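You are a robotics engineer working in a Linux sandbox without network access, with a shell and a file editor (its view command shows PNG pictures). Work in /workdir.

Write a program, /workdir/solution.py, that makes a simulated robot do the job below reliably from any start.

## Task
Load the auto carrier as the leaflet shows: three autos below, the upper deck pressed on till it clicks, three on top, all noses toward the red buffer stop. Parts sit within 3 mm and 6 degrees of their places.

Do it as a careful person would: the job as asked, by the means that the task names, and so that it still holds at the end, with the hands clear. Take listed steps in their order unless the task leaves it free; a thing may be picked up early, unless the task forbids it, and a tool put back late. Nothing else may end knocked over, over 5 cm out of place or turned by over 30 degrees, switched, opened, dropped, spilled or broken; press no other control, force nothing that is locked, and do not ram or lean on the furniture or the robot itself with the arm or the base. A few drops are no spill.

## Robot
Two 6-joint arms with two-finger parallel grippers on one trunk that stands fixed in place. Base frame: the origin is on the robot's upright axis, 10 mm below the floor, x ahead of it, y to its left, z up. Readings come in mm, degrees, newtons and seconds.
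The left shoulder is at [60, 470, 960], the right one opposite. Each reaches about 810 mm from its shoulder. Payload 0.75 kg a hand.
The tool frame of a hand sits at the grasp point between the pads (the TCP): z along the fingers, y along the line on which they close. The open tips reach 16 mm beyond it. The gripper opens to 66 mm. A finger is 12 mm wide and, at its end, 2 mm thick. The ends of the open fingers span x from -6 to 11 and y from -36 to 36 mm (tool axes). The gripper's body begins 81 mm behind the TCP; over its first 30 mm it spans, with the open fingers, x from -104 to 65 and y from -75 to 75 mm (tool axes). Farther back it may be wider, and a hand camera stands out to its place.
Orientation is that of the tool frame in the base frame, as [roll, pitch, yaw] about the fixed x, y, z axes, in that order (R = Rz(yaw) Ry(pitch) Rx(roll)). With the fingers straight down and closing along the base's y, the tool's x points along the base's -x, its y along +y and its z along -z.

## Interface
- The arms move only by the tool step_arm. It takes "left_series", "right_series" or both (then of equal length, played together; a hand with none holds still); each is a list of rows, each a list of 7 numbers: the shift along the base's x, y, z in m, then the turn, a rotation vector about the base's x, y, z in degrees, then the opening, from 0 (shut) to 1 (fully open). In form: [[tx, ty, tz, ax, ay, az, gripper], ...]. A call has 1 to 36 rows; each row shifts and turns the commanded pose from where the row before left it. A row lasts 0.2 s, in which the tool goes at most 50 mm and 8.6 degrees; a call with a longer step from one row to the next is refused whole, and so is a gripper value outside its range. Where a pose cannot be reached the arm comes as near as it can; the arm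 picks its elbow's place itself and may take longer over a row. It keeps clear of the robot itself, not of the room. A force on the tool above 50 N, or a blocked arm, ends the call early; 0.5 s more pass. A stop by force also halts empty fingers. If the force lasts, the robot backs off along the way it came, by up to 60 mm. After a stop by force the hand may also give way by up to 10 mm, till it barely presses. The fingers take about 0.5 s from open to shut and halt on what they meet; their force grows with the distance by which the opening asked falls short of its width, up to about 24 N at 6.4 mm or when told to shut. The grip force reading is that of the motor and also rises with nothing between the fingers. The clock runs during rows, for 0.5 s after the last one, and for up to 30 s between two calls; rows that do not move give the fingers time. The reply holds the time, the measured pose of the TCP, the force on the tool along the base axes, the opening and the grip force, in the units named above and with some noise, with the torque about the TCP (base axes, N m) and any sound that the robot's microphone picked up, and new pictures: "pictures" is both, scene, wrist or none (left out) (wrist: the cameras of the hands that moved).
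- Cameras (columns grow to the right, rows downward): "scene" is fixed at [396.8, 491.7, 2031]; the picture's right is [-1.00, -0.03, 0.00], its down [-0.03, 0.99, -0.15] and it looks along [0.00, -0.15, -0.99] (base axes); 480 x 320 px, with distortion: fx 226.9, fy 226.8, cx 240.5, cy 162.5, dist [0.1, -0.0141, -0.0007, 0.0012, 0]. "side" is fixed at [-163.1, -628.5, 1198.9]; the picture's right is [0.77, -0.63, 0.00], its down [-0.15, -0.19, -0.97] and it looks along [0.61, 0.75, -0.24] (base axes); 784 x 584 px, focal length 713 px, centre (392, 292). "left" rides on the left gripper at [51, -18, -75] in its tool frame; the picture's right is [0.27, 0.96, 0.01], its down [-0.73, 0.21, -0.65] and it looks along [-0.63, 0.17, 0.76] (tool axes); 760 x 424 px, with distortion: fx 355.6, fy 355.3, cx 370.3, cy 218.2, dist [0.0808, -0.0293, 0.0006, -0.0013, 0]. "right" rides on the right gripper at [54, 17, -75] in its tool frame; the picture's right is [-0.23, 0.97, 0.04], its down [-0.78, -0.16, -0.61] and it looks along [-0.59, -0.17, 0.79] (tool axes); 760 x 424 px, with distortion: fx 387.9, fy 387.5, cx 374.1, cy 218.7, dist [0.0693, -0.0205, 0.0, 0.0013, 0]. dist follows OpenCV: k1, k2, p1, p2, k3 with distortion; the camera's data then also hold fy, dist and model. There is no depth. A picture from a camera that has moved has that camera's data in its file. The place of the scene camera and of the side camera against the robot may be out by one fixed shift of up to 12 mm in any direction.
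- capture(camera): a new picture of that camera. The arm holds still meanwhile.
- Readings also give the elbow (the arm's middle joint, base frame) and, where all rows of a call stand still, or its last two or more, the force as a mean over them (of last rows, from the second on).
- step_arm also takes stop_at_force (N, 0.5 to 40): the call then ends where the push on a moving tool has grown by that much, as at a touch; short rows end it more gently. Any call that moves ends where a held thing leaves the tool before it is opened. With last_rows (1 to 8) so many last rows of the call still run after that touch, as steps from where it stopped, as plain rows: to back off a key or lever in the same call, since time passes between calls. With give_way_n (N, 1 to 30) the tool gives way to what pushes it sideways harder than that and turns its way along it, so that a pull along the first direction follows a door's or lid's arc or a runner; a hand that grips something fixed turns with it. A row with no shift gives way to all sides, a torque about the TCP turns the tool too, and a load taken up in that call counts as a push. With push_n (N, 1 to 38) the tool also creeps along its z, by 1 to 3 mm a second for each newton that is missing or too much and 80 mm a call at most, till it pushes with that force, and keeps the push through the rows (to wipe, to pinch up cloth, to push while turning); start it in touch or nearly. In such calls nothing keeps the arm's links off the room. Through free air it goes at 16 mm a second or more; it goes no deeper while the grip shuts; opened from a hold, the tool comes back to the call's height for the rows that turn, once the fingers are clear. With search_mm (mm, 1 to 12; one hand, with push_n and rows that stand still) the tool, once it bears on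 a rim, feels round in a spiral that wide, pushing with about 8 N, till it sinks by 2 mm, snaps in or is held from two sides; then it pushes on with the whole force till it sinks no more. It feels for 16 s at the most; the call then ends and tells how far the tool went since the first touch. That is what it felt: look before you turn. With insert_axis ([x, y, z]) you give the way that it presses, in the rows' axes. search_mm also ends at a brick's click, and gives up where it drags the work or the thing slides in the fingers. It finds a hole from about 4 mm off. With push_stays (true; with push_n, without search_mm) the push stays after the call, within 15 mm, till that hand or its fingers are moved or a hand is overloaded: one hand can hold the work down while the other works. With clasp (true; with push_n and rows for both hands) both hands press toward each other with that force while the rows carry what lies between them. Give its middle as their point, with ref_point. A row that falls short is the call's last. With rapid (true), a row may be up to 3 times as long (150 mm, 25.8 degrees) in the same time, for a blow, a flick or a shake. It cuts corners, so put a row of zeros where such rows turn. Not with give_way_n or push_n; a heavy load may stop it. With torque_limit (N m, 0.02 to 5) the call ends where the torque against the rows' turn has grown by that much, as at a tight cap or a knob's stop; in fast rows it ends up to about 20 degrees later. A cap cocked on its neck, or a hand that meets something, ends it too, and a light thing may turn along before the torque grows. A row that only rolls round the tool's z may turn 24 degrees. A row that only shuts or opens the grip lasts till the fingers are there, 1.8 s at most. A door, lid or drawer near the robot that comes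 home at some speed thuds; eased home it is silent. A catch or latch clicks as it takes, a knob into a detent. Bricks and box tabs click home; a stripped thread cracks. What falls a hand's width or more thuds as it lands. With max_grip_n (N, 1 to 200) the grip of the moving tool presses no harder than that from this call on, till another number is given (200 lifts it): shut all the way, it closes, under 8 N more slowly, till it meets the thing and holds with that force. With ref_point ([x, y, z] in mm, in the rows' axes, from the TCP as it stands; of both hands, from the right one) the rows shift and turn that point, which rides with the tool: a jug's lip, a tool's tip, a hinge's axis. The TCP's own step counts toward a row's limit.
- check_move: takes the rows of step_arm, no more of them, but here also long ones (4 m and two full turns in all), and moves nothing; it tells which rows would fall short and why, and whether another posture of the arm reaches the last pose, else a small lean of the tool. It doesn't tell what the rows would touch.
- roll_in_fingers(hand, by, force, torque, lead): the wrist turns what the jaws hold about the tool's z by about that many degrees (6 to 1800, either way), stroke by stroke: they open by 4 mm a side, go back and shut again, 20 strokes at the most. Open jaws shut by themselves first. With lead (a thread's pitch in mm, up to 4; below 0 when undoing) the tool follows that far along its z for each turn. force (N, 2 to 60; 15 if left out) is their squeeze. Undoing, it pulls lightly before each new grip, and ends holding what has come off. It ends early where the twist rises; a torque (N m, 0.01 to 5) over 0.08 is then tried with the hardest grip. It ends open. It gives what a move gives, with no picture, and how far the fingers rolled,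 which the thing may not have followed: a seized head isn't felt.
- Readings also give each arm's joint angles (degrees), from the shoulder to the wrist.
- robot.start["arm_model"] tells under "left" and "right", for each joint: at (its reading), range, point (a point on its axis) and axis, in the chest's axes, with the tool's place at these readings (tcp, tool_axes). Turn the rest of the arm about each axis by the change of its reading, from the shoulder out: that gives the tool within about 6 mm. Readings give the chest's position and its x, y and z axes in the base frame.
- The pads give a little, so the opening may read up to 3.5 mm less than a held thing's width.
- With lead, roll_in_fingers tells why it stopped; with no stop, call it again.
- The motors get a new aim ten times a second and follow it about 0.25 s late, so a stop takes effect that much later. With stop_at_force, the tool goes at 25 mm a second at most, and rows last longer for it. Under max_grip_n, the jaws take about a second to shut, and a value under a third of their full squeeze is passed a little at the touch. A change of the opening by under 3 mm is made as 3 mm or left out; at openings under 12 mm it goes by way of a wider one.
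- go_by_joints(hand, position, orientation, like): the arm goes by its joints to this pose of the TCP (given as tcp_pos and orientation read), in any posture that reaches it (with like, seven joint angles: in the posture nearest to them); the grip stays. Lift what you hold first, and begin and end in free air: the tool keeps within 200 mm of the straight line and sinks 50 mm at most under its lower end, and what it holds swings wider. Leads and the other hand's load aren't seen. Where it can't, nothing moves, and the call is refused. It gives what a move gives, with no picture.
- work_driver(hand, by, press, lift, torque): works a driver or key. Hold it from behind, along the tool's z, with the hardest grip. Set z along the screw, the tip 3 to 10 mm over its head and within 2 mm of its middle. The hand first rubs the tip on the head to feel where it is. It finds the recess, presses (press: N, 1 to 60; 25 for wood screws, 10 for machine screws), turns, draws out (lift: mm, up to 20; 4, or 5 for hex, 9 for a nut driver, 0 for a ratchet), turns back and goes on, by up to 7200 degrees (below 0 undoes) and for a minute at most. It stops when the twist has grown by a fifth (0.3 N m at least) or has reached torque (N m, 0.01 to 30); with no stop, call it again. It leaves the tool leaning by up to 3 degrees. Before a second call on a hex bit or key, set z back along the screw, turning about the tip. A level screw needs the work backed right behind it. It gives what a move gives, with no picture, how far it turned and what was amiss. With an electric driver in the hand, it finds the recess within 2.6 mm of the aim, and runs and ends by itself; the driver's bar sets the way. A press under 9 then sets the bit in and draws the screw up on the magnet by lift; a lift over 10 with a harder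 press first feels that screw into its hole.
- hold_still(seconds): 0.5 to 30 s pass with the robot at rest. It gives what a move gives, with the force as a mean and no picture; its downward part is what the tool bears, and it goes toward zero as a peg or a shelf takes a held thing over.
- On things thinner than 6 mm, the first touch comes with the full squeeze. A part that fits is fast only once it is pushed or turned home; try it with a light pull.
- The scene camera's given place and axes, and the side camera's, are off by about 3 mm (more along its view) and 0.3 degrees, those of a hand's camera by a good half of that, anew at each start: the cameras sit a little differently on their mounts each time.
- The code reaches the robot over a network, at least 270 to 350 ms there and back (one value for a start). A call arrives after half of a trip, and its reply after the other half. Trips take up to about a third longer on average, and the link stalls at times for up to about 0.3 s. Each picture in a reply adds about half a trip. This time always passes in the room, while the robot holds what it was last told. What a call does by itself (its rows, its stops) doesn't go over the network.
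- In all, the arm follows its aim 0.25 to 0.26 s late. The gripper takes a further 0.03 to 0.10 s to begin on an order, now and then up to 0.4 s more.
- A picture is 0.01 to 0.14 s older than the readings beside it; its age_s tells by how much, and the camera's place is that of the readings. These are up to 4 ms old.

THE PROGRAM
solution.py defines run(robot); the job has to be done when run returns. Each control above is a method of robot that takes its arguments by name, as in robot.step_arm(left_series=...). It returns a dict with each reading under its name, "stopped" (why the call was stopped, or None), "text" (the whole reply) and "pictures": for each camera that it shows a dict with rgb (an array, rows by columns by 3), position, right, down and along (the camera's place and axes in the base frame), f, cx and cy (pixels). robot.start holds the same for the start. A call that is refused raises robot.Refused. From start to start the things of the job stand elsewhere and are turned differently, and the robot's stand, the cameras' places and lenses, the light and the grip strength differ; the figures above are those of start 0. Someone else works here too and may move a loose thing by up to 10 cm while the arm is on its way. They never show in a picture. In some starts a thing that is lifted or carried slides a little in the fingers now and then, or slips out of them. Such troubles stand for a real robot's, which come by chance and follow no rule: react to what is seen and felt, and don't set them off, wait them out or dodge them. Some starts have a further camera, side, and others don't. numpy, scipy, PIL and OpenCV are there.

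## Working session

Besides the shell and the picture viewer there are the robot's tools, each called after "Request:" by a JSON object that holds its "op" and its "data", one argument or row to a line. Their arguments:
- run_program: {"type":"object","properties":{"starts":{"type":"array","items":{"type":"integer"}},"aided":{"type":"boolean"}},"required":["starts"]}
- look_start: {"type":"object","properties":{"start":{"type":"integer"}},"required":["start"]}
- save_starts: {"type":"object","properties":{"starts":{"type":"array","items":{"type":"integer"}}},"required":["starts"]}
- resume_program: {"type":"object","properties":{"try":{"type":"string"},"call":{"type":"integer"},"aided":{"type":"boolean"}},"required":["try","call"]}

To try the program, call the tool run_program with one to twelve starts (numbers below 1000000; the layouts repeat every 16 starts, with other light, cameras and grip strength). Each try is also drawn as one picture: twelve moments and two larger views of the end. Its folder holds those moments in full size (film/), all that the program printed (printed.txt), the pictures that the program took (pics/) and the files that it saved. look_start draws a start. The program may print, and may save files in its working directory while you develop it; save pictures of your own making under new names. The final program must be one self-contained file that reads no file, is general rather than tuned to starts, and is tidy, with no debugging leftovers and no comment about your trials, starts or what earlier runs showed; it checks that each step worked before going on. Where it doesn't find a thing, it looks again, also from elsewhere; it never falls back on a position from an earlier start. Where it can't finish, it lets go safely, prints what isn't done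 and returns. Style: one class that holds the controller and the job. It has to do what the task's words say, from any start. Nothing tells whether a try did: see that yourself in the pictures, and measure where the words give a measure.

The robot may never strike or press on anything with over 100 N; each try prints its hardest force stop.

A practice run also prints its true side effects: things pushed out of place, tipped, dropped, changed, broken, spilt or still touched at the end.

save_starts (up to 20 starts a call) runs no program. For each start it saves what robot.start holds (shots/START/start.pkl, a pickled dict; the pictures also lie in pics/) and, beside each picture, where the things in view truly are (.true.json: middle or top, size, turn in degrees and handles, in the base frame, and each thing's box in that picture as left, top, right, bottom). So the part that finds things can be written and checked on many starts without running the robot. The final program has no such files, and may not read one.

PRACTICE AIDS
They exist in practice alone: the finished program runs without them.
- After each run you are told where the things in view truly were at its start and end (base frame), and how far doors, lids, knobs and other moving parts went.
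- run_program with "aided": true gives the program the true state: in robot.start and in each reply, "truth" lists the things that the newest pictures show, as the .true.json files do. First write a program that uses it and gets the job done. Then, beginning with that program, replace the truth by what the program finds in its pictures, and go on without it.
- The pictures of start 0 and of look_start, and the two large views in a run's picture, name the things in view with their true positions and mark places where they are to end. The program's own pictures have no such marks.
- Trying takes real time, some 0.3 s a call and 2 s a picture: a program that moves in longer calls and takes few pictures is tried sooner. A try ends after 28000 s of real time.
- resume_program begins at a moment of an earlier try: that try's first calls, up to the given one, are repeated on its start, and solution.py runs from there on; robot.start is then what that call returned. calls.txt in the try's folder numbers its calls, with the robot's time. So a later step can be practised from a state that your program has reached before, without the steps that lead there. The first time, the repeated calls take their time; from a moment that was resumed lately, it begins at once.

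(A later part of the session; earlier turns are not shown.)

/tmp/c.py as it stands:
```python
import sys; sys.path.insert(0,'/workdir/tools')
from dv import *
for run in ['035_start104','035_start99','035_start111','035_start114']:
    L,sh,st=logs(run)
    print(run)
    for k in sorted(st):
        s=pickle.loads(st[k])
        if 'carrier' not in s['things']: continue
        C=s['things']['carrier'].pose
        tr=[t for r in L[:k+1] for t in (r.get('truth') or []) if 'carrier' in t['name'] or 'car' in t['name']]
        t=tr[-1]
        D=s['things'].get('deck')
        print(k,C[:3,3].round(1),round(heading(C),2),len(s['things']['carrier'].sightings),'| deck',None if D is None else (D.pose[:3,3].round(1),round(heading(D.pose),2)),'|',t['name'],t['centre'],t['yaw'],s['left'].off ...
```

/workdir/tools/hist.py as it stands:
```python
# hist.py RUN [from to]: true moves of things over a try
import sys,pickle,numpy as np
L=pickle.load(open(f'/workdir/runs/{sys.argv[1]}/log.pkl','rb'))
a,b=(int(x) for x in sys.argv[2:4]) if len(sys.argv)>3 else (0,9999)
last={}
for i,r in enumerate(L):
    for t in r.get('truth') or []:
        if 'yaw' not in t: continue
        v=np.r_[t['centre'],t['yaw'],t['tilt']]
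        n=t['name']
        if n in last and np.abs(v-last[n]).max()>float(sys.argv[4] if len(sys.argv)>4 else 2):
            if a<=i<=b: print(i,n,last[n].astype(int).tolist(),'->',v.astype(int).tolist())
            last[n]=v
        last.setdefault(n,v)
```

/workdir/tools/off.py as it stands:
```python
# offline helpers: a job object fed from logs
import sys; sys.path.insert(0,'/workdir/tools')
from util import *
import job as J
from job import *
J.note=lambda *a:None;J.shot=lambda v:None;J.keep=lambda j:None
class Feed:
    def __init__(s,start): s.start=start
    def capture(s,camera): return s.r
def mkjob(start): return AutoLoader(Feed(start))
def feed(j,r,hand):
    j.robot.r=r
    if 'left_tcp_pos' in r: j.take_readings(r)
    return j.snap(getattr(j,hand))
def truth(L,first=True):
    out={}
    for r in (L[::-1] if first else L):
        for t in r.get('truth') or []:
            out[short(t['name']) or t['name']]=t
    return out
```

```bash
cd /workdir && sed -i "s/'carrier' in t\['name'\] or 'car' in t\['name'\]/t['name']=='auto carrier' and 'yaw' in t/" /tmp/c.py && python3 /tmp/c.py 2>&1 | sed 's/np.float64//; s/array//' | cut -c1-200 | awk '!/^0/ && ($1<125 || $1>240) {next} {print}'; python3 tools/hist.py 035_start104 140 230 0.9;  python3 tools/hist.py 035_start99 130 210 0.9
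```

```text
035_start104
134 [389.3 152.4 841.2] 96.18 0 | deck (([ 510.1, -229.5,  809.7]), (-80.89)) | auto carrier [392.0, 156.0, 827.0] 97.0 [ 1.11 -0.04  0.82 -0.52 -1.53 -1.31]
136 [388.8 152.3 841.1] 96.33 1 | deck (([ 510.1, -229.5,  809.7]), (-80.89)) | auto carrier [392.0, 156.0, 827.0] 97.0 [ 1.11 -0.02  0.78 -0.51 -1.5  -1.3 ]
138 [389.  151.8 841. ] 96.41 2 | deck (([ 510.2, -229.4,  809.6]), (-80.89)) | auto carrier [392.0, 156.0, 827.0] 97.0 [ 1.08 -0.01  0.76 -0.5  -1.48 -1.32]
140 [388.9 151.8 841. ] 96.43 3 | deck (([ 510.1, -229.4,  809.7]), (-80.89)) | auto carrier [392.0, 156.0, 827.0] 97.0 [ 1.08 -0.02  0.76 -0.49 -1.46 -1.32]
152 [389.1 151.7 841. ] 96.41 3 | deck (([400. ,  -0.7, 882.1]), (-89.75)) | auto carrier [392.0, 156.0, 827.0] 97.0 [ 1.08 -0.01  0.72 -0.51 -1.43 -1.33]
178 [388.9 152.  841. ] 96.31 0 | deck (([389.3, 151.1, 846.5]), (-85.24)) | auto carrier [392.0, 156.0, 827.0] 97.0 [ 1.1  -0.06  0.81 -0.51 -1.48 -1.28]
215 [388.8 152.7 840.9] 96.28 0 | deck (([389.7, 152. , 844.6]), (96.38)) | auto carrier [392.0, 156.0, 827.0] 97.0 [ 1.04  0.11  0.5  -0.46 -1.34 -1.36]
228 [388.8 152.5 842.3] 96.46 0 | deck (([388.8, 152.5, 842.3]), (96.46)) | auto carrier [392.0, 156.0, 827.0] 97.0 [ 1.04  0.14  0.42 -0.49 -1.27 -1.39]
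035_start99
127 [514.  292.1 823.7] -73.54 0 | deck (([625.9, -55. , 796.4]), (-79.96)) | auto carrier [518.0, 285.0, 813.0] -75.0 [-0.95  0.26  0.6   0.43  0.75  0.09]
129 [514.3 292.  823.9] -73.8 1 | deck (([625.9, -55. , 796.2]), (-79.96)) | auto carrier [518.0, 285.0, 813.0] -75.0 [-0.95  0.28  0.59  0.41  0.75  0.1 ]
131 [514.3 292.  824. ] -73.83 2 | deck (([625.9, -54.9, 796.2]), (-79.96)) | auto carrier [518.0, 285.0, 813.0] -75.0 [-0.94  0.27  0.61  0.41  0.74  0.1 ]
133 [514.3 292.  824.1] -73.82 3 | deck (([625.8, -54.9, 796.3]), (-79.95)) | auto carrier [518.0, 285.0, 813.0] -75.0 [-0.94  0.25  0.61  0.4   0.75  0.1 ]
145 [514.3 292.  824.1] -73.82 3 | deck (([400.4,  -0.4, 834.6]), (-89.89)) | auto carrier [518.0, 285.0, 813.0] -75.0 [-0.95  0.25  0.61  0.4   0.75  0.1 ]
168 [514.3 292.  824. ] -73.82 0 | deck (([514. , 291. , 828.5]), (-73.8)) | auto carrier [518.0, 285.0, 813.0] -75.0 [-0.95  0.25  0.62  0.4   0.74  0.1 ]
197 [515.2 291.6 824.3] -73.79 0 | deck (([515.9, 291.2, 828. ]), (-73.48)) | auto carrier [518.0, 285.0, 813.0] -75.0 [-0.96  0.35  0.44  0.39  0.92  0.07]
208 [515.3 292.1 824.1] -73.9 0 | deck (([515.3, 292.1, 824.1]), (-73.9)) | auto carrier [518.0, 285.0, 813.0] -75.0 [-0.95  0.31  0.46  0.37  0.92  0.09]
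226 [515.3 292.1 824.1] -73.9 0 | deck (([515.3, 292.1, 824.1]), (-73.9)) | auto carrier [518.0, 285.0, 813.0] -75.0 [-0.94  0.31  0.46  0.37  0.92  0.09]
035_start111
125 [538.  141.3 821.2] 20.78 3 | deck (([ 510.2, -151.2,  793.2]), (66.78)) | auto carrier [543.0, 137.0, 813.0] 21.0 [ 0.61  0.6   0.35 -2.38  0.69 -2.37]
136 [538.2 141.4 821.2] 20.79 3 | deck (([398.9,  -0.4, 844.6]), (90.32)) | auto carrier [543.0, 137.0, 813.0] 21.0 [ 0.59  0.58  0.35 -2.37  0.68 -2.37]
162 [538.3 141.4 821.1] 20.82 0 | deck (([538.2, 141.3, 824.9]), (-159.11)) | auto carrier [543.0, 137.0, 813.0] 21.0 [ 0.58  0.6   0.29 -2.37  0.71 -2.37]
180 [538.6 140.9 821.8] 20.75 0 | deck (([538.6, 140.9, 821.8]), (20.75)) | auto carrier [543.0, 136.0, 813.0] 21.0 [ 0.58  0.58  0.27 -2.36  0.75 -2.37]
199 [538.6 140.9 821.8] 20.75 0 | deck (([538.6, 140.9, 821.8]), (20.75)) | auto carrier [543.0, 136.0, 813.0] 21.0 [ 0.59  0.58  0.28 -2.36  0.75 -2.38]
216 [538.6 140.6 821.6] 20.76 0 | deck (([538.6, 140.6, 821.6]), (20.76)) | auto carrier [543.0, 136.0, 813.0] 21.0 [ 0.58  0.57  0.29 -2.36  0.73 -2.39]
218 [538.6 140.6 821.6] 20.76 0 | deck (([538.2, 140.7, 821.7]), (20.75)) | auto carrier [543.0, 136.0, 813.0] 21.0 [ 0.58  0.57  0.29 -2.36  0.72 -2.39]
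236 [538.6 140.6 821.6] 20.76 0 | deck (([538.1, 140.7, 821.7]), (20.75)) | auto carrier [543.0, 136.0, 813.0] 21.0 [ 0.58  0.58  0.29 -2.36  0.73 -2.39]
035_start114
131 [472.4 167.7 835.5] -93.66 1 | deck (([ 577. , -147.1,  805.7]), (-80.02)) | auto carrier [468.0, 168.0, 822.0] -94.0 [ 0.87  0.19  0.36 -2.03 -2.13 -0.21]
155 [472.3 168.5 835.3] -93.81 2 | deck (([ 577. , -147.1,  805.9]), (-80.02)) | auto carrier [468.0, 168.0, 822.0] -94.0 [ 0.9   0.2   0.31 -2.07 -2.11 -0.25]
170 [472.8 168.7 835.3] -94.0 0 | deck (([ 577. , -147. ,  805.8]), (-80.01)) | auto carrier [468.0, 168.0, 822.0] -94.0 [ 0.84  0.25  0.24 -2.07 -2.05 -0.44]
172 [472.6 168.4 835.5] -93.95 1 | deck (([ 577. , -147. ,  805.8]), (-80.02)) | auto carrier [468.0, 168.0, 822.0] -94.0 [ 0.83  0.27  0.23 -2.07 -2.06 -0.44]
174 [472.7 168.6 835.7] -94.01 2 | deck (([ 576.9, -146.9,  805.8]), (-80.01)) | auto carrier [468.0, 168.0, 822.0] -94.0 [ 0.82  0.27  0.26 -2.05 -2.06 -0.49]
176 [472.8 168.4 835.8] -94.02 3 | deck (([ 576.9, -146.9,  805.8]), (-80.01)) | auto carrier [468.0, 168.0, 822.0] -94.0 [ 0.82  0.26  0.26 -2.05 -2.06 -0.48]
187 [472.7 168.5 835.8] -94.01 3 | deck (([401.1,  -0.1, 844. ]), (-90.01)) | auto carrier [468.0, 168.0, 822.0] -94.0 [ 0.82  0.3   0.26 -2.05 -2.05 -0.47]
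206 [472.8 168.6 835.7] -94.06 0 | deck (([473.6, 168.6, 839.5]), (-94.25)) | auto carrier [468.0, 168.0, 822.0] -94.0 [ 0.83  0.29  0.26 -2.07 -2.04 -0.46]
221 [472.7 169.2 835.4] -94.18 0 | deck (([472.7, 169.2, 835.4]), (-94.18)) | auto carrier [468.0, 168.0, 822.0] -94.0 [ 0.84  0.26  0.26 -2.09 -2.05 -0.46]
239 [472.7 169.2 835.4] -94.18 0 | deck (([472.7, 169.2, 835.4]), (-94.18)) | auto carrier [468.0, 168.0, 822.0] -94.0 [ 0.84  0.25  0.26 -2.09 -2.05 -0.46]
150 blue model van [355, -119, 821, 114, 0] -> [356, -119, 821, 114, 0]
150 upper deck [517, -227, 826, -81, 0] -> [405, 2, 900, -90, 0]
152 upper deck [405, 2, 900, -90, 0] -> [406, 4, 898, -89, 0]
159 upper deck [406, 4, 898, -89, 0] -> [406, 5, 898, -89, 0]
161 upper deck [406, 5, 898, -89, 0] -> [405, 5, 897, -89, 0]
164 upper deck [405, 5, 897, -89, 0] -> [484, 168, 900, -82, 2]
166 upper deck [484, 168, 900, -82, 2] -> [391, 155, 870, -85, 3]
167 upper deck [391, 155, 870, -85, 3] -> [392, 155, 864, -85, 3]
169 upper deck [392, 155, 864, -85, 3] -> [393, 154, 863, -85, 3]
170 red model coupe [402, 79, 852, 97, 0] -> [402, 79, 852, 98, 0]
170 orange model wagon [393, 157, 852, 97, 0] -> [393, 156, 852, 97, 0]
170 upper deck [393, 154, 863, -85, 3] -> [392, 155, 864, -84, 2]
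172 auto carrier [392, 156, 827, 97, 0] -> [392, 156, 827, 97, 1]
172 red model coupe [402, 79, 852, 98, 0] -> [401, 79, 853, 98, 1]
172 orange model wagon [393, 156, 852, 97, 0] -> [391, 156, 853, 97, 1]
172 yellow model pickup [382, 233, 852, 97, 0] -> [382, 233, 853, 97, 1]
172 upper deck [392, 155, 864, -84, 2] -> [393, 154, 863, -85, 3]
173 auto carrier [392, 156, 827, 97, 1] -> [392, 156, 827, 97, 0]
173 red model coupe [401, 79, 853, 98, 1] -> [401, 79, 852, 97, 0]
173 orange model wagon [391, 156, 853, 97, 1] -> [391, 156, 852, 97, 0]
173 yellow model pickup [382, 233, 853, 97, 1] -> [382, 233, 852, 97, 0]
173 upper deck [393, 154, 863, -85, 3] -> [393, 155, 864, -84, 3]
174 upper deck [393, 155, 864, -84, 3] -> [393, 154, 864, -85, 3]
175 upper deck [393, 154, 864, -85, 3] -> [392, 154, 864, -85, 3]
176 upper deck [392, 154, 864, -85, 3] -> [393, 154, 863, -85, 3]
177 upper deck [393, 154, 863, -85, 3] -> [394, 154, 862, -84, 0]
194 upper deck [394, 154, 862, -84, 0] -> [394, 155, 862, -84, 0]
195 upper deck [394, 155, 862, -84, 0] -> [360, 150, 953, 36, 17]
196 upper deck [360, 150, 953, 36, 17] -> [359, 148, 881, 29, 16]
197 upper deck [359, 148, 881, 29, 16] -> [359, 149, 880, 29, 16]
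198 upper deck [359, 149, 880, 29, 16] -> [351, 224, 877, 29, 16]
200 upper deck [351, 224, 877, 29, 16] -> [344, 298, 896, 16, 15]
201 upper deck [344, 298, 896, 16, 15] -> [344, 298, 895, 16, 15]
202 upper deck [344, 298, 895, 16, 15] -> [303, 143, 893, 97, 2]
204 upper deck [303, 143, 893, 97, 2] -> [392, 156, 869, 97, 1]
205 upper deck [392, 156, 869, 97, 1] -> [391, 157, 864, 97, 1]
206 upper deck [391, 157, 864, 97, 1] -> [392, 157, 863, 97, 1]
208 upper deck [392, 157, 863, 97, 1] -> [392, 156, 860, 97, 1]
209 upper deck [392, 156, 860, 97, 1] -> [393, 156, 864, 96, 1]
211 upper deck [393, 156, 864, 96, 1] -> [392, 157, 865, 97, 1]
213 upper deck [392, 157, 865, 97, 1] -> [392, 156, 861, 97, 1]
214 upper deck [392, 156, 861, 97, 1] -> [392, 156, 859, 97, 0]
224 upper deck [392, 156, 859, 97, 0] -> [392, 156, 858, 97, 0]
142 upper deck [625, -61, 812, 99, 0] -> [625, -61, 812, 100, 0]
143 upper deck [625, -61, 812, 100, 0] -> [397, -1, 853, 90, 1]
144 upper deck [397, -1, 853, 90, 1] -> [397, -2, 852, 90, 1]
145 upper deck [397, -2, 852, 90, 1] -> [399, -5, 850, 90, 1]
152 upper deck [399, -5, 850, 90, 1] -> [398, -5, 850, 90, 1]
153 upper deck [398, -5, 850, 90, 1] -> [399, -5, 850, 90, 1]
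157 upper deck [399, -5, 850, 90, 1] -> [431, 260, 928, 105, 2]
159 upper deck [431, 260, 928, 105, 2] -> [514, 283, 853, 105, 3]
160 upper deck [514, 283, 853, 105, 3] -> [517, 284, 848, 105, 3]
161 upper deck [517, 284, 848, 105, 3] -> [517, 284, 849, 105, 3]
163 upper deck [517, 284, 849, 105, 3] -> [518, 284, 849, 105, 3]
164 upper deck [518, 284, 849, 105, 3] -> [517, 284, 849, 105, 3]
166 upper deck [517, 284, 849, 105, 3] -> [517, 284, 846, 105, 3]
167 upper deck [517, 284, 846, 105, 3] -> [516, 285, 842, 104, 0]
182 upper deck [516, 285, 842, 104, 0] -> [516, 284, 842, 104, 0]
183 upper deck [516, 284, 842, 104, 0] -> [565, 292, 883, 44, 16]
185 upper deck [565, 292, 883, 44, 16] -> [585, 222, 883, 44, 16]
187 upper deck [585, 222, 883, 44, 16] -> [601, 155, 880, 44, 15]
189 upper deck [601, 155, 880, 44, 15] -> [606, 308, 888, 104, 4]
191 upper deck [606, 308, 888, 104, 4] -> [519, 287, 854, 106, 2]
192 upper deck [519, 287, 854, 106, 2] -> [519, 285, 850, 106, 2]
193 upper deck [519, 285, 850, 106, 2] -> [518, 285, 849, 105, 3]
194 upper deck [518, 285, 849, 105, 3] -> [519, 285, 849, 105, 3]
195 upper deck [519, 285, 849, 105, 3] -> [519, 284, 846, 106, 3]
196 upper deck [519, 284, 846, 106, 3] -> [518, 285, 842, 105, 0]
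205 upper deck [518, 285, 842, 105, 0] -> [518, 285, 841, 105, 0]
```

```bash
cd /workdir && for f in runs/0[12][0-9]_*/notes.txt runs/03*/notes.txt; do awk -v f=$f '/pick left deck/ && !d {d=1} d==1 && /see carrier/ {s=$0} d==1 && /seated\? deck/ {print substr(f,6,13), s, "|", $0; d=2}' $f; done | sed 's/  */ /g' | tail -70
```

```text
012_start0/no 63 see carrier 1 0.26 0.77 22 [ 0.4 -0.38 -0.3 0.06 0.27 -0.03] | 63 seated? deck [-0.18 -3.04 0. -7.29 0.01 -0.01] 1.63
012_start1/no 52 see carrier 1 0.35 0.85 35 [ 0.16 0.3 -0.25 0.24 -0.1 0.68] | 52 seated? deck [ 0.55 0.29 -0. 0.3 -0.66 -0.07] 2.33
012_start3/no 70 see carrier 1 0.30 0.83 27 [ 3.57 1.08 -0.79 0.08 -0.41 0.46] | 70 seated? deck [ 1.15 3.44 -0.04 -0.46 -0.74 -0.09] 2.18
016_start34/n 239 see carrier 3 0.77 0.85 132 [ 0.68 -0.74 -0.23 0.44 -0.13 0.13] | 239 seated? deck [-0.67 0.84 0. 0.31 0.37 0. ] 2.58
016_start36/n 152 see carrier 15 0.62 0.69 76 new | 152 seated? deck [-0.4 -1.86 0. -2.44 -0.64 0.15] 1.94
016_start39/n 246 see carrier 3 0.85 0.83 182 [-0.69 0.43 0.13 -0.67 0.78 -0.09] | 246 seated? deck [-0.14 -0.12 -0. 2.05 0.02 -0.17] 2.05
016_start42/n 195 see carrier 18 0.55 0.57 258 [-0.3 -0.09 0.99 -0.93 -0.84 0.13] | 195 seated? deck [ 0.33 1.63 0.01 0.28 -0.2 -0.05] 2.32
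017_start32/n 167 see carrier 1 0.67 0.70 161 [-0.61 0.61 1.74 0.22 0.9 -0.24] | 167 seated? deck [0.24 0.53 1.72 0.39 0.21 0.02]
017_start38/n 230 see carrier 1 0.52 0.69 106 [ 2.65 3.34 8.41 0.88 -0.53 0.38] | 230 seated? deck [ 3. 1.49 -3.5 2.28 0.74 -0.22]
017_start42/n 204 see carrier 1 0.41 0.61 143 [ 1.14 0.58 0.69 -0.78 -0.01 -0.21] | 204 seated? deck [-0.66 1.62 2.53 0.07 -0.33 -0.19]
018_start33/n 103 see carrier 1 0.59 0.71 115 [ 0.81 -0.77 -0.86 0.4 -0.05 -0.09] | 124 seated? deck [ 0.1 -1.66 1.46 -1.04 0.13 -0.07]
018_start35/n 215 see carrier 1 0.59 0.77 78 [-0.67 -0.59 -0.04 0.13 -0.16 -0.09] | 229 seated? deck [ 0.05 -0.17 0.99 0.84 -0.06 -0.06]
018_start37/n 154 see carrier 1 0.50 0.65 64 [ 0.44 -0.42 0.65 -0.44 0.18 -1.23] | 171 seated? deck [ 1.03 -1.03 1.82 -0.4 0.54 0.17]
018_start38/n 170 see carrier 1 0.45 0.74 68 [ 0.36 -0.19 0.19 -0.3 0.05 0.12] | 187 seated? deck [ 0.33 -0.06 1.89 -1.24 0.27 0.17]
018_start39/n 188 see carrier 1 0.67 0.72 66 [ 0.51 1.67 0.21 -0.07 0.66 0.05] | 207 seated? deck [ 0.78 -1.1 2.3 -0.93 -0.05 0.14]
018_start40/n 173 see carrier 1 0.52 0.44 119 [ 0.12 -0.49 -0.19 -0.04 0.35 0.03] | 188 seated? deck [ 0.52 -0.65 1.45 -2.3 0.15 -0.01]
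018_start41/n 170 see carrier 1 0.45 0.67 52 [1.27 1.28 0.33 0.32 0.46 0.02] | 183 seated? deck [ 0.03 -2.02 2.34 -1.1 0.02 -0.17]
018_start43/n 181 see carrier 1 0.52 0.71 71 [-0.05 0.82 -0.79 0.26 0.34 -0.06] | 190 seated? deck [ 0.57 1.48 1.47 1.66 -0.08 0.08]
019_start44/n 157 see carrier 1 0.52 0.68 69 [ 1.05 0.99 -0.48 0.78 0.24 0.08] | 189 seated? deck [ 0.46 -1.93 1.93 -0.71 0.06 -0.19]
019_start45/n | 169 seated? deck [ 0. 0.17 1.9 0.4 -0.09 0.08]
019_start46/n 165 see carrier 1 0.53 0.68 89 [-0.54 0.24 0.05 0.09 -0.12 0. ] | 177 seated? deck [-0.43 -0.13 1.65 -0.79 -0.15 -0.12]
019_start47/n 154 see carrier 1 0.55 0.52 85 [ 0. -0.05 -0.31 0.01 -0.26 0.05] | 162 seated? deck [ 0.09 0.9 2.15 1.72 -0.13 0.1 ]
019_start48/n 153 see carrier 1 0.53 0.58 115 [ 0.42 -0.26 0.57 -0.09 0.47 0.49] | 163 seated? deck [ 0.75 -0. 1.53 1.16 0.36 0.22]
019_start49/n 100 see carrier 1 0.62 0.75 116 [ 0.37 -0.68 0.36 -0.05 -0.02 -0.06] | 111 seated? deck [ 0.1 -0.78 1.62 -1.25 0.15 -0.18]
019_start50/n 181 see carrier 1 0.38 0.55 96 [ 1.23 -1.48 0.26 -0.16 0.19 -0.12] | 197 seated? deck [ 0.1 -0.51 1.21 -0.76 0.05 0.11]
019_start51/n 179 see carrier 1 0.65 0.52 107 [ 0.05 0.18 -0.2 -0.18 0.11 0.09] | 194 seated? deck [ 1.24 0.78 1.57 0.05 0.1 -0.12]
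019_start52/n 113 see carrier 1 0.59 0.76 151 [ 0.51 -0.8 1.14 -0.93 0.41 -0.06] | 127 seated? deck [0.68 0.09 1.65 0.1 0.15 0.29]
019_start53/n 128 see carrier 1 0.56 0.68 141 [ 0.81 0.42 0.41 -0.07 0.2 -0.11] | 153 seated? deck [ -4.59 5.67 -24.76 1.23 -4.9 0.16]
019_start54/n 154 see carrier 1 0.58 0.79 74 [-0.33 -0.81 0.23 -0.42 0.26 1.04] | 162 seated? deck [-0.26 0.19 1.43 0.65 -0.14 0.03]
019_start56/n 206 see carrier 1 0.49 0.68 49 [-0.05 0.06 0.7 0.17 -0.02 -0.36] | 217 seated? deck [-1.24 0.53 0.8 1.68 0.06 0.01]
020_start53/n 136 see carrier 1 0.66 0.57 111 [ 0.64 -0.9 0.56 -0.22 -0.1 0.16] | 148 seated? deck [ 0.35 1.15 1.76 0.41 -0.34 -0.09]
020_start55/n 145 see carrier 1 0.69 0.62 87 [-0.09 1.54 -0.29 0.19 0.02 0.08] | 157 seated? deck [-1.43 0.06 0.81 0.52 0.46 0.13]
020_start57/n 173 see carrier 1 0.59 0.63 113 [-0.49 0.81 0.31 -0.35 0.81 -0.17] | 182 seated? deck [-1.02 -0.22 2.47 0.36 0.79 0.19]
020_start58/n 173 see carrier 1 0.45 0.68 56 [ 0.17 0.15 0.04 0.06 -0.14 -0.38] | 186 seated? deck [-0.16 -0.25 1.64 -1.71 0.13 0.13]
020_start59/n 138 see carrier 1 0.53 0.67 120 [-0.7 -0.36 -0.37 -0.04 0.26 0.01] | 146 seated? deck [-0.28 -0.86 1.55 0.72 -0.1 0. ]
020_start60/n 146 see carrier 1 0.34 0.64 50 [ 0.11 -0.26 0.07 0.58 0.22 -1.46] | 156 seated? deck [-0.1 0.79 0.93 0.51 -0.22 -1.24]
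020_start61/n | 184 seated? deck [0.7 0.42 2.08 1.16 0.21 0.08]
020_start62/n 164 see carrier 1 0.55 0.68 93 [-0.19 0.1 -0.45 0.33 -0.64 0.37] | 194 seated? deck [-0.03 1.05 1.77 2.22 -0.13 -0.4 ]
020_start63/n 160 see carrier 1 0.48 0.73 69 [-0.8 -0.08 -0.17 0.18 0.4 -0.52] | 168 seated? deck [-0.15 1.08 2.25 1.95 -0.05 0.18]
020_start64/n 137 see carrier 1 0.51 0.63 65 [ 0.62 0.23 -0.01 0.08 0.32 -0.43] | 146 seated? deck [-0.51 -0.02 1.22 -1.81 -0.5 0.11]
020_start65/n 102 see carrier 1 0.50 0.62 89 [-0.27 0.07 -0.16 -0.09 0.04 0.01] | 126 seated? deck [-0.48 -1.12 1.95 0.23 0.4 -0.07]
020_start66/n 177 see carrier 1 0.65 0.69 98 [ 0.82 -0.81 0.08 0.91 0.18 -0.32] | 195 seated? deck [-0.59 -0.63 0.81 1.02 -0.27 -0.1 ]
021_start55/n 144 see carrier 1 0.62 0.54 68 [-0.14 -0.42 -0.92 0.11 0.53 0.4 ] | 154 seated? deck [-0.65 -6.15 0.22 2.38 -1.27 1.97]
021_start57/n 328 see carrier 1 0.43 0.51 81 [-1.6 0.42 0.58 0.04 0.67 -0. ] | 338 seated? deck [-0.63 -5.12 0.65 0.4 0.14 2.46]
021_start60/n 141 see carrier 1 0.51 0.64 94 [-0.56 -0.44 -0.21 0.37 -0.01 -0.44] | 155 seated? deck [-0.72 -4.3 -0.99 1.98 -0.15 1.51]
021_start62/n 159 see carrier 1 0.45 0.51 129 [-1.22 0.63 0.17 -0.16 -0.12 0.3 ] | 171 seated? deck [-0. -3.18 0.44 -0.34 0.47 1.26]
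022_start57/n 250 see carrier 1 0.42 0.67 50 [ 0.1 -0.63 -0.7 0.29 -0.15 0.05] | 260 seated? deck [-1.14 0.27 0.54 0.23 0.67 0.22]
022_start61/n | 181 seated? deck [ 0.32 0.75 0.43 0.65 -0.06 0.07]
022_start62/n 160 see carrier 1 0.61 0.69 106 [-0.26 0.6 -0.5 -0.51 -0.64 0.39] | 170 seated? deck [0.19 0.21 0.3 0.16 0. 0.22]
023_start67/n 161 see carrier 1 0.43 0.77 57 [-0.47 0.59 -0.23 0.2 -0.44 -0.06] | 174 seated? deck [-0.47 -0.71 -0.53 0.39 0.34 -0.01]
023_start68/n 120 see carrier 1 0.54 0.77 98 [-0.41 -0.01 -0.51 0.04 -0.01 0.04] | 132 seated? deck [-0.78 0.2 0.61 0.23 0.01 0.21]
023_start69/n 132 see carrier 1 0.53 0.67 74 [ 0.19 -0.53 -0.5 -0.59 0.55 -0.07] | 141 seated? deck [ 0.71 0.21 -0.11 0.65 0.21 -0.01]
023_start70/n 159 see carrier 1 0.37 0.80 63 [ 0.14 -0.44 0.04 0.43 -0.04 -0.08] | 167 seated? deck [-0.01 -0.57 -0.01 -0.56 0.25 -0.04]
023_start71/n 173 see carrier 1 0.53 0.64 44 [ 0.49 0.15 -0.68 0.23 -0.05 0.24] | 188 seated? deck [-0.36 0.56 0.98 -0.55 0.1 0.08]
023_start72/n 170 see carrier 1 0.53 0.65 67 [ 0.39 0.47 -0.89 -0.07 0.94 -0.19] | 179 seated? deck [-0.92 0.19 0.38 -0.77 0.08 -0.27]
023_start73/n | 173 seated? deck [ 1.06 0.55 1.35 -0.62 0.15 -0.37]
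023_start74/n 186 see carrier 1 0.60 0.61 73 [-0.19 1.21 0.29 -0.2 -0.51 0.06] | 207 seated? deck [-0.06 -0.28 0.43 -0.45 0.13 0.02]
023_start75/n 129 see carrier 1 0.54 0.70 82 [ 0.01 -0.04 -0.75 0.25 0.06 -0.07] | 143 seated? deck [ 0.12 -0.24 0.11 0.3 0.21 -0.11]
023_start76/n 137 see carrier 1 0.59 0.70 77 [-0.06 -1.1 -0.84 0.57 0.78 -0.13] | 146 seated? deck [ 0.05 -1.45 -0.46 1.06 -0.08 0.14]
023_start77/n 152 see carrier 1 0.48 0.78 43 [-0.01 0.6 -0.51 -0.16 -0.12 0.07] | 165 seated? deck [-1.71 0.16 0.37 -0.64 0.1 -0.17]
023_start78/n 158 see carrier 1 0.54 0.45 77 [-1.64 0.63 -0.69 -0.23 -1.52 0.69] | 184 seated? deck [ 0.21 0.55 0.02 -0.58 0.07 -0.01]
035_start104/ 165 see carrier 1 0.44 0.68 66 [ 0.08 -0.11 -0.86 1.02 -0.96 -1.6 ] | 180 seated? deck [ 2.68 2.08 4.05 -1.37 0.52 -1.23]
035_start111/ 150 see carrier 1 0.46 0.76 67 [-0.48 0.2 -0.74 -0.13 -0.21 0.07] | 165 seated? deck [-0.38 0.35 0.13 0.16 0.1 0.06]
035_start114/ 200 see carrier 1 0.49 0.46 98 [ 0.68 0.32 -0.48 -0.4 -0. -0.12] | 209 seated? deck [-0.76 0.26 -0.91 0.62 0.34 -0.15]
035_start99/n 158 see carrier 1 0.43 0.74 54 [-0.05 -0.04 -0.24 0.17 -0.33 0.1 ] | 171 seated? deck [ 0.51 -1.88 -0.78 -0.69 0.34 -1.5 ]
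```

```bash
cd /workdir && grep -n -B8 -A14 "hold 19" runs/035_start114/notes.txt | cut -c1-150 | head -90; grep -h "hold 19" runs/0[23]*/notes.txt | cut -c1-100
```

```text
148-94   hold 1 0.51 0.53 216 [-0.03  0.12  0.14  0.34  0.07  0.08]
149-94   see carrier 1 0.70 0.66 84 [ 0.14 -0.47 -0.1   0.02  0.19 -0.08] 
150-94   miss [-0.23 -0.34  3.28 -0.23 -0.34  3.27]
151-95 drive left 2 [472.97 176.91 855.89] err [-1.16 -0.12 -0.96  0.02  0.15 -0.09]
152-95   miss [ 0.19 -1.34 -2.71  0.19 -1.29 -2.71]
153-96 drive left 1 [472.97 176.91 860.39] err [-0.47  0.73 -1.19  0.29  0.05  0.27]
154-97 drive left 1 [472.97 176.91 860.39] err [-0.46 -0.78  1.62 -0.08  0.07 -0.32]
155-98 drive left 1 [472.97 176.91 860.39] err [ 0.73 -0.7   1.07 -0.1  -0.12  0.16]
156:99   hold 19 0.50 0.52 210 [ 0.03 -0.03 -0.14 -0.02 -0.07  0.  ]
157-99   see carrier 1 0.68 0.67 77 [ 0.55 -0.04 -0.04  0.1   0.23 -0.05] 
158-99   miss [1.01 1.24 3.6  1.01 1.09 3.45]
159-100 drive left 1 [473.43 177.09 860.65] err [-0.38 -0.22 -0.84  0.15  0.01 -0.02]
160-101   hold 1 0.50 0.53 211 [ 0.01  0.06  0.04  0.22 -0.05  0.01]
161-101   see carrier 1 0.68 0.65 78 [ 0.12 -0.45 -0.09  0.03  0.11 -0.04] 
162-101   miss [-0.19  0.4   1.62 -0.19  0.39  1.66]
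163-102 drive left 1 [473.15 176.69 856.04] err [-0.97  0.54 -1.87  0.29  0.34 -0.16]
164-102   miss [-0.57 -1.33 -3.75 -0.57 -1.23 -3.59]
165-103 drive left 1 [473.15 176.69 860.54] err [-1.02  0.12 -1.49  0.09  0.25 -0.11]
166-104 drive left 1 [473.15 176.69 860.54] err [-1.02  0.12 -1.49  0.09  0.25 -0.11]
167-105 drive left 1 [473.15 176.69 860.54] err [-0.82  0.02 -1.29  0.09  0.26 -0.2 ]
168-106   hold 1 0.50 0.53 211 [-0.02  0.07  0.1   0.16  0.05  0.07]
169-106   see carrier 1 0.59 0.67 72 [ 0.13 -0.13 -0.05  0.09  0.1  -0.07] 
170-106   miss [ 0.27 -0.25  1.58  0.27 -0.25  1.56]
--
208-139 drive left 1 [434.88  -4.85 818.76] err [ 0.64 -3.53  7.13 -0.66 -0.54 -0.3 ]
209-141 drive left 1 [434.88  -4.85 825.76] err [-0.82 -2.06  0.8  -0.24 -0.19 -0.29]
210-142 drive left 1 [434.88  -4.85 825.76] err [-0.93 -1.75  1.   -0.44 -0.12 -0.27]
211-143 drive left 1 [434.88  -4.85 825.76] err [-0.93 -1.85  1.   -0.44 -0.12 -0.27]
212-144 drive left 1 [434.88  -4.85 825.76] err [-0.88 -1.43  1.62 -0.33 -0.38  0.15]
213-145 drive left 1 [434.88  -4.85 825.76] err [-1.2  -1.36  1.7  -0.15 -0.17 -0.25]
214-146 gripped 20.10 22.39 [-1.17 -0.09  6.31]
215-148 drive left 42 [468.18 104.65 885.92] err [ 2.6   6.36 -6.26  0.26 -0.24  0.55]
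216:149   hold 19 0.58 0.44 181 [ 0.64  1.42 -5.74 12.11 -1.39  4.53]
217-149   see carrier 1 0.51 0.69 74 [-0.26  1.38 -0.09  0.12  0.   -0.12] 
218-150 drive left 6 [472.3  105.23 874.61] err [ 3.1   4.01 -1.11  0.32 -0.21  0.53]
219-151 drive left 1 [472.3  105.23 867.31] err [ 2.81  3.08  0.25  0.04 -0.2   0.29]
220-152 drive left 1 [472.3  105.23 867.31] err [ 1.49  2.79 -0.39  0.14  0.16  0.34]
221-153 drive left 1 [472.3  105.23 867.31] err [ 1.99  2.08  0.42 -0.06 -0.01  0.32]
222-154 drive left 1 [472.3  105.23 867.31] err [ 1.8   1.26  0.16  0.13 -0.21  0.2 ]
223-155 SETBACK something keeps the yellow pickup from its seat
224-155 PRINT Setback: something keeps the yellow pickup from its seat.
225-156 drive left 12 [526.66 169.25 893.45] err [ 1.9  -0.16 -0.69 -0.22  0.34  0.1 ]
226-157   see red 2 0.70 0.64 266 [ 1.01 -3.23  2.   -1.1   1.03  0.8 ] 
227-157   see carrier 1 0.62 0.60 176 [ 0.57 -1.48  0.    0.09  0.51 -0.14] 
228-157 seated? red [ 1.77  0.17  1.49 -0.94 -1.13  0.92]
229-157 seated? orange [ 0.33  0.03 -2.78 -2.21 -0.46  0.46]
230-158 drive left 12 [473.91 104.7  890.91] err [ 0.07  0.17 -0.44  0.36 -0.09  0.32]
--
320-225 drive right 21 [446.1  -84.72 868.69] err [ 0.73 -0.18  5.69  0.03 -0.12 -0.41]
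321-226   see blue 2 0.78 0.71 143 [ 0.36  0.31 -0.35 -0.4  -0.93 -0.1 ] 
322-227 drive right 3 [446.13 -84.57 845.64] err [ 0.53 -0.84 -0.95 -0.02 -0.02 -0.09]
323-228   see blue 2 0.68 0.72 137 [ 0.91  0.1  -1.38 -1.9  -1.88 -0.07] 
324-229 drive right 2 [446.32 -84.34 828.96] err [ 0.63  0.37  2.92  0.14 -0.12  0.12]
325-230 drive right 1 [446.32 -84.34 822.96] err [ 0.2   0.05  0.37 -0.12  0.17 -0.06]
326-231 gripped 20.80 22.33 [ 0.13 -0.    3.17]
327-232 drive right 22 [435.42 -17.99 850.55] err [-0.16  0.24  0.58 -0.01 -0.02 -0.55]
328:233   hold 19 0.50 0.44 87 [ 0.08 -0.68 -0.67 -0.25  0.32 -0.46]
329-234 drive right 2 [435.62 -18.62 832.25] err [-0.42  0.69  0.45  0.01 -0.22 -0.04]
330-235 drive right 3 [435.2  -17.93 821.82] err [0.45 0.41 0.67 0.1  0.01 0.15]
331-236 drive right 2 [435.2  -17.93 815.82] err [ 1.91  2.05  5.73  0.51 -0.49 -0.1 ]
332-239 drive right 4 [437.2  -15.71 853.77] err [-0.67  0.29  0.83  0.27 -0.02  0.17]
333-239 pick left blue 2.09 side 0 roll (2, 0) [0.   0.14 5.1 ] lean 24.98 35
334-240 drive right 23 [ 292.82 -318.97 1056.1 ] err [ 1.14  2.15  0.11  0.19 -0.36  0.58]
335-241 drive left 21 [432.08 -14.72 865.48] err [-0.75  0.28 -2.94  0.29  0.39  0.16]
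336-242   see blue 13 0.82 0.72 171 [  0.91   3.94  -3.84 -13.9    0.7   -0.39] 
337-243 drive left 4 [433.23  -6.31 838.18] err [ 0.35  1.92 -0.09  0.14  0.05  0.38]
338-244   see blue 2 0.78 0.62 166 [ 0.11 -1.19  1.64 -3.05  0.3   0.62] 
339-245 drive left 2 [433.27  -6.48 823.29] err [-0.91 -0.64  2.37 -0.24 -0.11 -0.31]
340-246 drive left 1 [433.27  -6.48 817.29] err [-0.32 -3.49  5.07 -0.3  -0.31 -0.46]
341-247 drive left 1 [433.27  -6.48 817.29] err [-0.   -3.84  4.79 -0.58 -0.44 -0.09]
342-249 drive left 1 [433.27  -6.48 823.77] err [-2.2  -2.07 -0.31 -0.34 -0.11 -0.17]
343-250 drive left 1 [433.27  -6.48 823.77] err [-2.63 -2.02 -0.23 -0.06  0.01 -0.63]
344-251 drive left 1 [433.27  -6.48 823.77] err [-1.77 -0.8   1.45  0.27  0.25  0.04]
345-252 drive left 1 [433.27  -6.48 823.77] err [-0.15 -0.85  1.78  0.03 -0.07  0.01]
346-253 gripped 20.80 22.33 [0.15 0.09 6.57]
347-254 drive left 27 [476.58 232.96 909.1 ] err [ 3.45  7.03 -0.39 -0.11  0.39  0.76]
348:255   hold 19 0.60 0.58 124 [ 4.08 -0.1  -3.59 -2.26 -4.66  0.11]
349-255   see deck 1 0.81 0.86 202 [ 0.28  0.11 -0.5   0.17 -0.23  0.05] 
350-256 drive left 3 [475.9  235.14 894.85] err [ 2.66  3.17 -1.44  0.07  0.3   0.4 ]
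351-257 drive left 1 [475.9  235.14 887.55] err [ 2.63  3.54 -0.57  0.14  0.22  0.53]
352-258 drive left 1 [475.9  235.14 887.55] err [1.61 1.91 0.45 0.13 0.05 0.43]
353-259 drive left 1 [475.9  235.14 887.55] err [ 1.51  1.61  0.55 -0.07  0.05  0.32]
354-260 drive left 1 [475.9  235.14 887.55] err [ 1.8   1.59  0.56 -0.07 -0.03  0.27]
355-261 drive left 1 [475.9  235.14 887.55] err [ 0.39  0.67 -0.65  0.03  0.06  0.01]
356-262   hold 1 0.57 0.62 117 [ 0.01 -0.06 -0.13 -0.24 -0.02  0.08]
357-262   see deck 1 0.67 0.81 134 [-0.22 -0.1  -0.06 -0.32  0.31 -0.02] 
358-262   miss [-0.81  0.34  2.31 -0.81  0.21  2.65]
359-263 drive left 2 [476.   235.32 882.76] err [-0.22  0.95  0.21 -0.21  0.17  0.2 ]
360-263   miss [-0.84 -0.32 -1.55 -0.84 -0.44 -1.69]
361-265 drive left 4 [472.74 236.88 915.16] err [ 0.25  1.33 -0.01  0.1   0.36  0.2 ]
73   hold 19 0.55 0.40 186 [-0.37 -0.94 -0.19 -1.21  0.21  0.96]
78   hold 19 0.56 0.39 189 [-0.04 -0.17 -0.08 -0.78  0.16  0.38]
85   hold 19 0.56 0.39 200 [-0.01 -0.13 -0.04 -0.63  0.07  0.11]
185   hold 19 0.47 0.42 89 [-1.52 -0.23  0.06  0.01  1.7  -0.31]
188   hold 19 0.50 0.48 99 [-0.9  -0.21  0.65  0.12  1.3  -0.04]
192   hold 19 0.49 0.47 97 [-0.07  0.04  0.07  0.01  0.39 -0.23]
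219   hold 19 0.52 0.47 95 [-0.07  0.12 -0.11  0.03 -0.14 -0.4 ]
247   hold 19 0.46 0.47 89 [-0.57 -0.01  0.56 -0.22 -0.3  -1.52]
252   hold 19 0.48 0.50 91 [ 0.36  0.15  0.37 -0.11 -0.16 -0.34]
332   hold 19 0.40 0.55 106 [-0.27 -0.31  0.61 -0.1   0.01 -1.7 ]
335   hold 19 0.42 0.51 110 [ 0.26  0.12  0.81  0.04 -0.28 -0.24]
52   hold 19 0.54 0.44 195 [ 0.19  0.02  0.83 -0.22  0.87  0.6 ]
57   hold 19 0.57 0.45 207 [-0.07  0.01  0.02  0.16  0.29 -0.13]
59   hold 19 0.56 0.45 201 [-0.02  0.03  0.01  0.09  0.1  -0.02]
173   hold 19 0.79 0.47 260 [ 0.99 -0.28 -0.82 -0.9  -1.06 -0.02]
219   hold 19 0.45 0.50 82 [-0.52  0.31  0.6  -0.48  0.96  0.21]
223   hold 19 0.53 0.48 97 [-0.24 -0.21  0.38 -0.6   0.66  0.28]
258   hold 19 0.39 0.49 142 [ 0.35  0.75  0.86 -0.16  0.69 -1.72]
192   hold 19 0.43 0.50 81 [ 1.42 -0.28 -0.23  0.3  -0.92 -0.42]
230   hold 19 0.39 0.60 141 [-0.06 -0.91  0.1   0.38  0.1   0.66]
233   hold 19 0.41 0.56 150 [-0.12  0.1   0.54  0.25  0.54 -0.18]
95   hold 19 0.45 0.53 170 [ 1.91 -0.72  1.3   0.67  0.27  2.05]
99   hold 19 0.47 0.52 179 [-0.04  0.09  0.11  0.73  0.12 -0.64]
104   hold 19 0.47 0.51 185 [ 0.01  0.26  0.12  0.89 -0.05 -0.25]
139   hold 19 0.64 0.38 171 [ 0.31 -0.17  1.12 -0.28  0.47  0.26]
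142   hold 19 0.65 0.40 176 [-0.01 -0.    0.18 -0.12  0.09 -0.1 ]
313   hold 19 0.47 0.56 189 [ 0.19 -0.52  0.93  0.67  0.2   1.32]
322   hold 19 0.48 0.55 192 [-0.06  0.09  0.07  0.66  0.18 -0.29]
169   hold 19 0.73 0.54 183 [-1.15  0.16  3.24  1.69  8.32  0.05]
184   hold 19 0.66 0.60 190 [ 1.49 -0.28  3.65 -0.87 19.13 -0.51]
195   hold 19 0.19 0.19 48 [  1.49   1.53  -1.25  -2.81 -13.29  -0.04]
226   hold 19 0.50 0.52 167 [ 0.01  0.54  0.4   0.75 -0.6   1.03]
230   hold 19 0.51 0.50 169 [-0.03  0.    0.1   0.27 -0.11 -0.08]
332   hold 19 0.83 0.42 333 [-0.    0.04  0.05  0.07  0.01 -0.02]
132   hold 19 0.52 0.50 174 [ 0.04 -0.76  0.62  0.05  0.26  2.14]
152   hold 19 0.55 0.40 158 [-0.21  0.42  0.15 -1.9   0.66  0.01]
155   hold 19 0.63 0.41 199 [-0.05 -0.33  0.24 -2.36  0.17  0.35]
297   hold 19 0.49 0.48 84 [-0.6   0.44  0.43  0.44  0.75 -0.14]
301   hold 19 0.51 0.49 89 [-0.16 -0.07  0.2   0.37  0.62  0.01]
199   hold 19 0.43 0.59 74 [ 0.77 -0.16  1.81 -0.28 -0.39 -0.41]
257   hold 19 0.50 0.46 191 [ 0.11  0.52  0.06 -1.09  0.14 -1.  ]
36   hold 19 0.46 0.50 133 [ 0.76  0.1  -0.62 -0.32 -0.76 -0.01]
41   hold 19 0.47 0.50 132 [ 0.83  0.27 -0.4   0.09 -1.    0.15]
123   hold 19 0.66 0.36 181 [-0.33 -0.06 -0.31  0.22 -0.06 -0.51]
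127   hold 19 0.68 0.38 185 [ 0.01  0.1   0.02  0.26 -0.01  0.  ]
292   hold 19 0.38 0.45 148 [-0.26 -0.75 -0.06  0.09  0.03 -1.02]
296   hold 19 0.47 0.46 195 [-0.25 -0.69  0.14  1.97  0.2  -0.06]
298   hold 19 0.46 0.46 184 [ 0.02 -0.12  0.58 -0.59  0.47  1.28]
55   hold 19 0.48 0.55 153 [-0.27  0.07  0.59  0.05  0.25 -0.3 ]
73   hold 19 0.38 0.33 160 [-0.02 -0.02  0.18 -0.22 -0.16 -0.87]
78   hold 19 0.50 0.32 208 [-0.41 -0.16 -0.27 -0.49  0.99 -0.39]
178   hold 19 0.59 0.44 114 [ 0.49  0.33  0.88  0.45  0.36 -0.86]
255   hold 19 0.40 0.57 140 [ 0.76  0.01  1.3  -0.08  1.28 -0.3 ]
260   hold 19 0.38 0.62 142 [ 0.31  0.37 -0.57  0.37 -1.84 -0.69]
230   hold 19 0.54 0.44 92 [ 0.71  0.86  0.21 -0.34 -0.74  1.33]
234   hold 19 0.55 0.47 92 [-0.05 -0.31 -0.03 -0.77 -0.03 -0.31]
237   hold 19 0.59 0.45 99 [ 0.   -0.13 -0.06 -0.63 -0.08  0.08]
75   hold 19 0.60 0.43 226 [-0.17 -0.33 -0.35 -0.24 -0.1  -0.35]
200   hold 19 0.61 0.43 108 [-2.07  0.22  0.88 -0.29  0.79 -0.89]
203   hold 19 0.50 0.42 89 [ 0.01  0.18  0.11 -0.1   0.07 -0.66]
207   hold 19 0.59 0.42 105 [ 0.45 -0.12  0.18  0.09 -0.08  0.53]
210   hold 19 0.58 0.41 103 [-0.09  0.19 -0.    0.16  0.09 -0.6 ]
70   hold 19 0.50 0.48 176 [ 1.32 -0.26  2.16 -0.34 -0.25 -0.54]
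73   hold 19 0.53 0.45 183 [ 0.81  0.1   1.04 -0.06 -0.79  0.22]
247   hold 19 0.47 0.55 163 [-0.12  0.32 -0.17 -1.05 -0.44 -0.66]
55   hold 19 0.66 0.71 223 [ 1.21  8.95 -2.92 20.96 -1.47  0.74]
100   hold 19 0.63 0.41 131 [ 0.35 -0.64 -0.43 -0.21  0.09 -0.02]
123   hold 19 0.66 0.37 118 [ 0.1   0.08 -0.33  0.54  0.29 -0.66]
126   hold 19 0.67 0.38 119 [0.12 0.08 0.14 0.22 0.07 0.07]
50   hold 19 0.64 0.41 236 [-0.18  0.02  0.27  0.04  0.21  0.25]
239   hold 19 0.64 0.42 117 [-1.7   0.07  0.35 -0.06  1.1  -0.22]
242   hold 19 0.59 0.44 109 [-0.65 -0.07 -0.24 -0.25  0.24  0.22]
246   hold 19 0.60 0.44 110 [ 0.35 -0.03  0.18 -0.13 -0.13 -0.14]
249   hold 19 0.59 0.44 107 [-0.28  0.   -0.13 -0.26  0.09  0.07]
268   hold 19 0.45 0.53 81 [ 0.15  0.48  0.68  0.4  -0.33  0.24]
271   hold 19 0.48 0.54 85 [-0.12  0.04 -0.01  0.49  0.47  0.1 ]
99   hold 19 0.50 0.52 210 [ 0.03 -0.03 -0.14 -0.02 -0.07  0.  ]
149   hold 19 0.58 0.44 181 [ 0.64  1.42 -5.74 12.11 -1.39  4.53]
233   hold 19 0.50 0.44 87 [ 0.08 -0.68 -0.67 -0.25  0.32 -0.46]
255   hold 19 0.60 0.58 124 [ 4.08 -0.1  -3.59 -2.26 -4.66  0.11]
349   hold 19 0.51 0.46 218 [ 0.79 -0.76 -0.02  1.54 -0.51 -0.51]
366   hold 19 0.50 0.46 206 [-0.28 -0.94 -0.11  0.86  0.33  0.75]
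35   hold 19 0.53 0.47 143 [ 0.65  0.3   0.21 -0.54 -0.96  0.27]
40   hold 19 0.55 0.48 150 [ 0.43 -0.   -0.12 -0.27 -0.78  0.01]
42   hold 19 0.51 0.48 139 [ 0.15  0.28  0.2   0.05 -0.55  0.57]
61   hold 19 0.49 0.51 164 [-0.51 -0.29 -0.23  0.16  0.13 -0.05]
114   hold 19 0.69 0.37 176 [-0.06 -0.59  1.06 -0.85  0.29 -0.32]
117   hold 19 0.70 0.36 179 [ 0.09  0.02  0.13 -0.21 -0.29 -0.04]
124   hold 19 0.72 0.35 185 [ 0.01  0.01  0.12 -0.02  0.04 -0.02]
158   hold 19 0.79 0.46 353 [ 0.26 -0.27 -0.32 -0.53  0.13  0.31]
162   hold 19 0.74 0.46 331 [-0.01 -0.02  0.06 -0.09  0.01 -0.02]
318   hold 19 0.41 0.42 153 [ 0.45 -1.09  0.59  0.18 -0.04  0.64]
322   hold 19 0.53 0.46 197 [ 0.32 -0.99  1.25  0.31  0.72  0.1 ]
324   hold 19 0.49 0.45 170 [ 0.05 -0.1   0.64 -0.77  0.35  1.38]
```

```bash
cd /workdir && sed -n 183,208p runs/035_start114/notes.txt | cut -c1-140; C=2 python3 tools/dv.py 035_start114:233,242,244,149
```

```text
114   see teal 1 0.77 0.67 225 [-0.44  2.95 -0.97  0.75 -1.37  0.1 ] 
114   relay 4 [440. -18.] 0.00 9.84 0.69
114 pick right yellow 0.69 side 0 roll (0, 0) [ 0.   -0.    4.07] lean 20.00 35
115 drive right 10 [ 467.51 -239.32  867.86] err [ 0.02 -2.23  2.56 -0.02 -0.15 -0.06]
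116   see yellow 2 0.80 0.81 248 [-1.32  2.29  2.09 -0.54  0.88 -0.4 ] 
117 drive right 2 [ 467.22 -237.28  846.44] err [ 0.49 -1.58 -0.59  0.09 -0.    0.09]
118   see yellow 2 0.79 0.75 248 [-0.96  0.59 -0.51 -0.23  1.57 -0.2 ] 
119 drive right 2 [ 467.12 -236.95  830.22] err [ 0.79 -1.06  1.06 -0.03 -0.18 -0.1 ]
120 drive right 1 [ 467.12 -236.95  824.22] err [-0.28 -0.05  0.26 -0.05 -0.09 -0.04]
121 gripped 21.40 22.40 [0.03 0.   4.31]
123 drive right 41 [431.73 -17.98 849.76] err [-2.24 -3.3  -5.1  -0.41  0.35  0.03]
124   hold 1 0.76 0.72 197 [-0.66  0.22  1.    0.32  0.21 -0.41]
125 drive right 2 [432.33 -18.15 829.74] err [ 1.04  1.79  1.84  0.48 -0.02 -0.03]
126 drive right 2 [433.37 -16.37 825.36] err [-0.13 -0.57 -0.42 -0.17  0.11 -0.24]
127 drive right 2 [433.37 -16.37 819.36] err [ 0.69  0.29  1.1   0.02 -0.18 -0.15]
128 drive right 2 [433.37 -16.37 813.36] err [ 2.82  1.65  7.05  0.3  -0.67 -0.04]
131 drive right 4 [437.11 -14.15 854.83] err [0.66 2.05 0.1  0.05 0.03 0.17]
131 pick left yellow 2.11 side 0 roll (-2, 2) [ 0.   -0.14  5.1 ] lean 24.98 35
132 drive right 21 [ 292.82 -318.97 1056.1 ] err [ 2.67  0.11  0.57  0.16 -0.52  0.33]
133 drive left 21 [434.74 -13.86 867.61] err [ 0.36  0.4  -0.13 -0.27  0.1   0.1 ]
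134   see yellow 4 0.61 0.72 213 [  0.16   3.85  -2.69 -16.55  -1.19   0.17] 
135 drive left 5 [434.52  -4.87 840.93] err [ 1.24  0.1  -0.13  0.09  0.1   0.06]
136   see yellow 2 0.65 0.63 198 [-0.36 -0.16 -0.78 -1.08  2.66 -0.13] 
137 drive left 2 [434.88  -4.85 824.76] err [-0.61 -1.36  3.11 -0.33 -0.2  -0.32]
138 drive left 1 [434.88  -4.85 818.76] err [ 0.45 -3.37  7.35 -0.81 -0.76 -0.4 ]
139 drive left 1 [434.88  -4.85 818.76] err [ 0.64 -3.53  7.13 -0.66 -0.54 -0.3 ]
```

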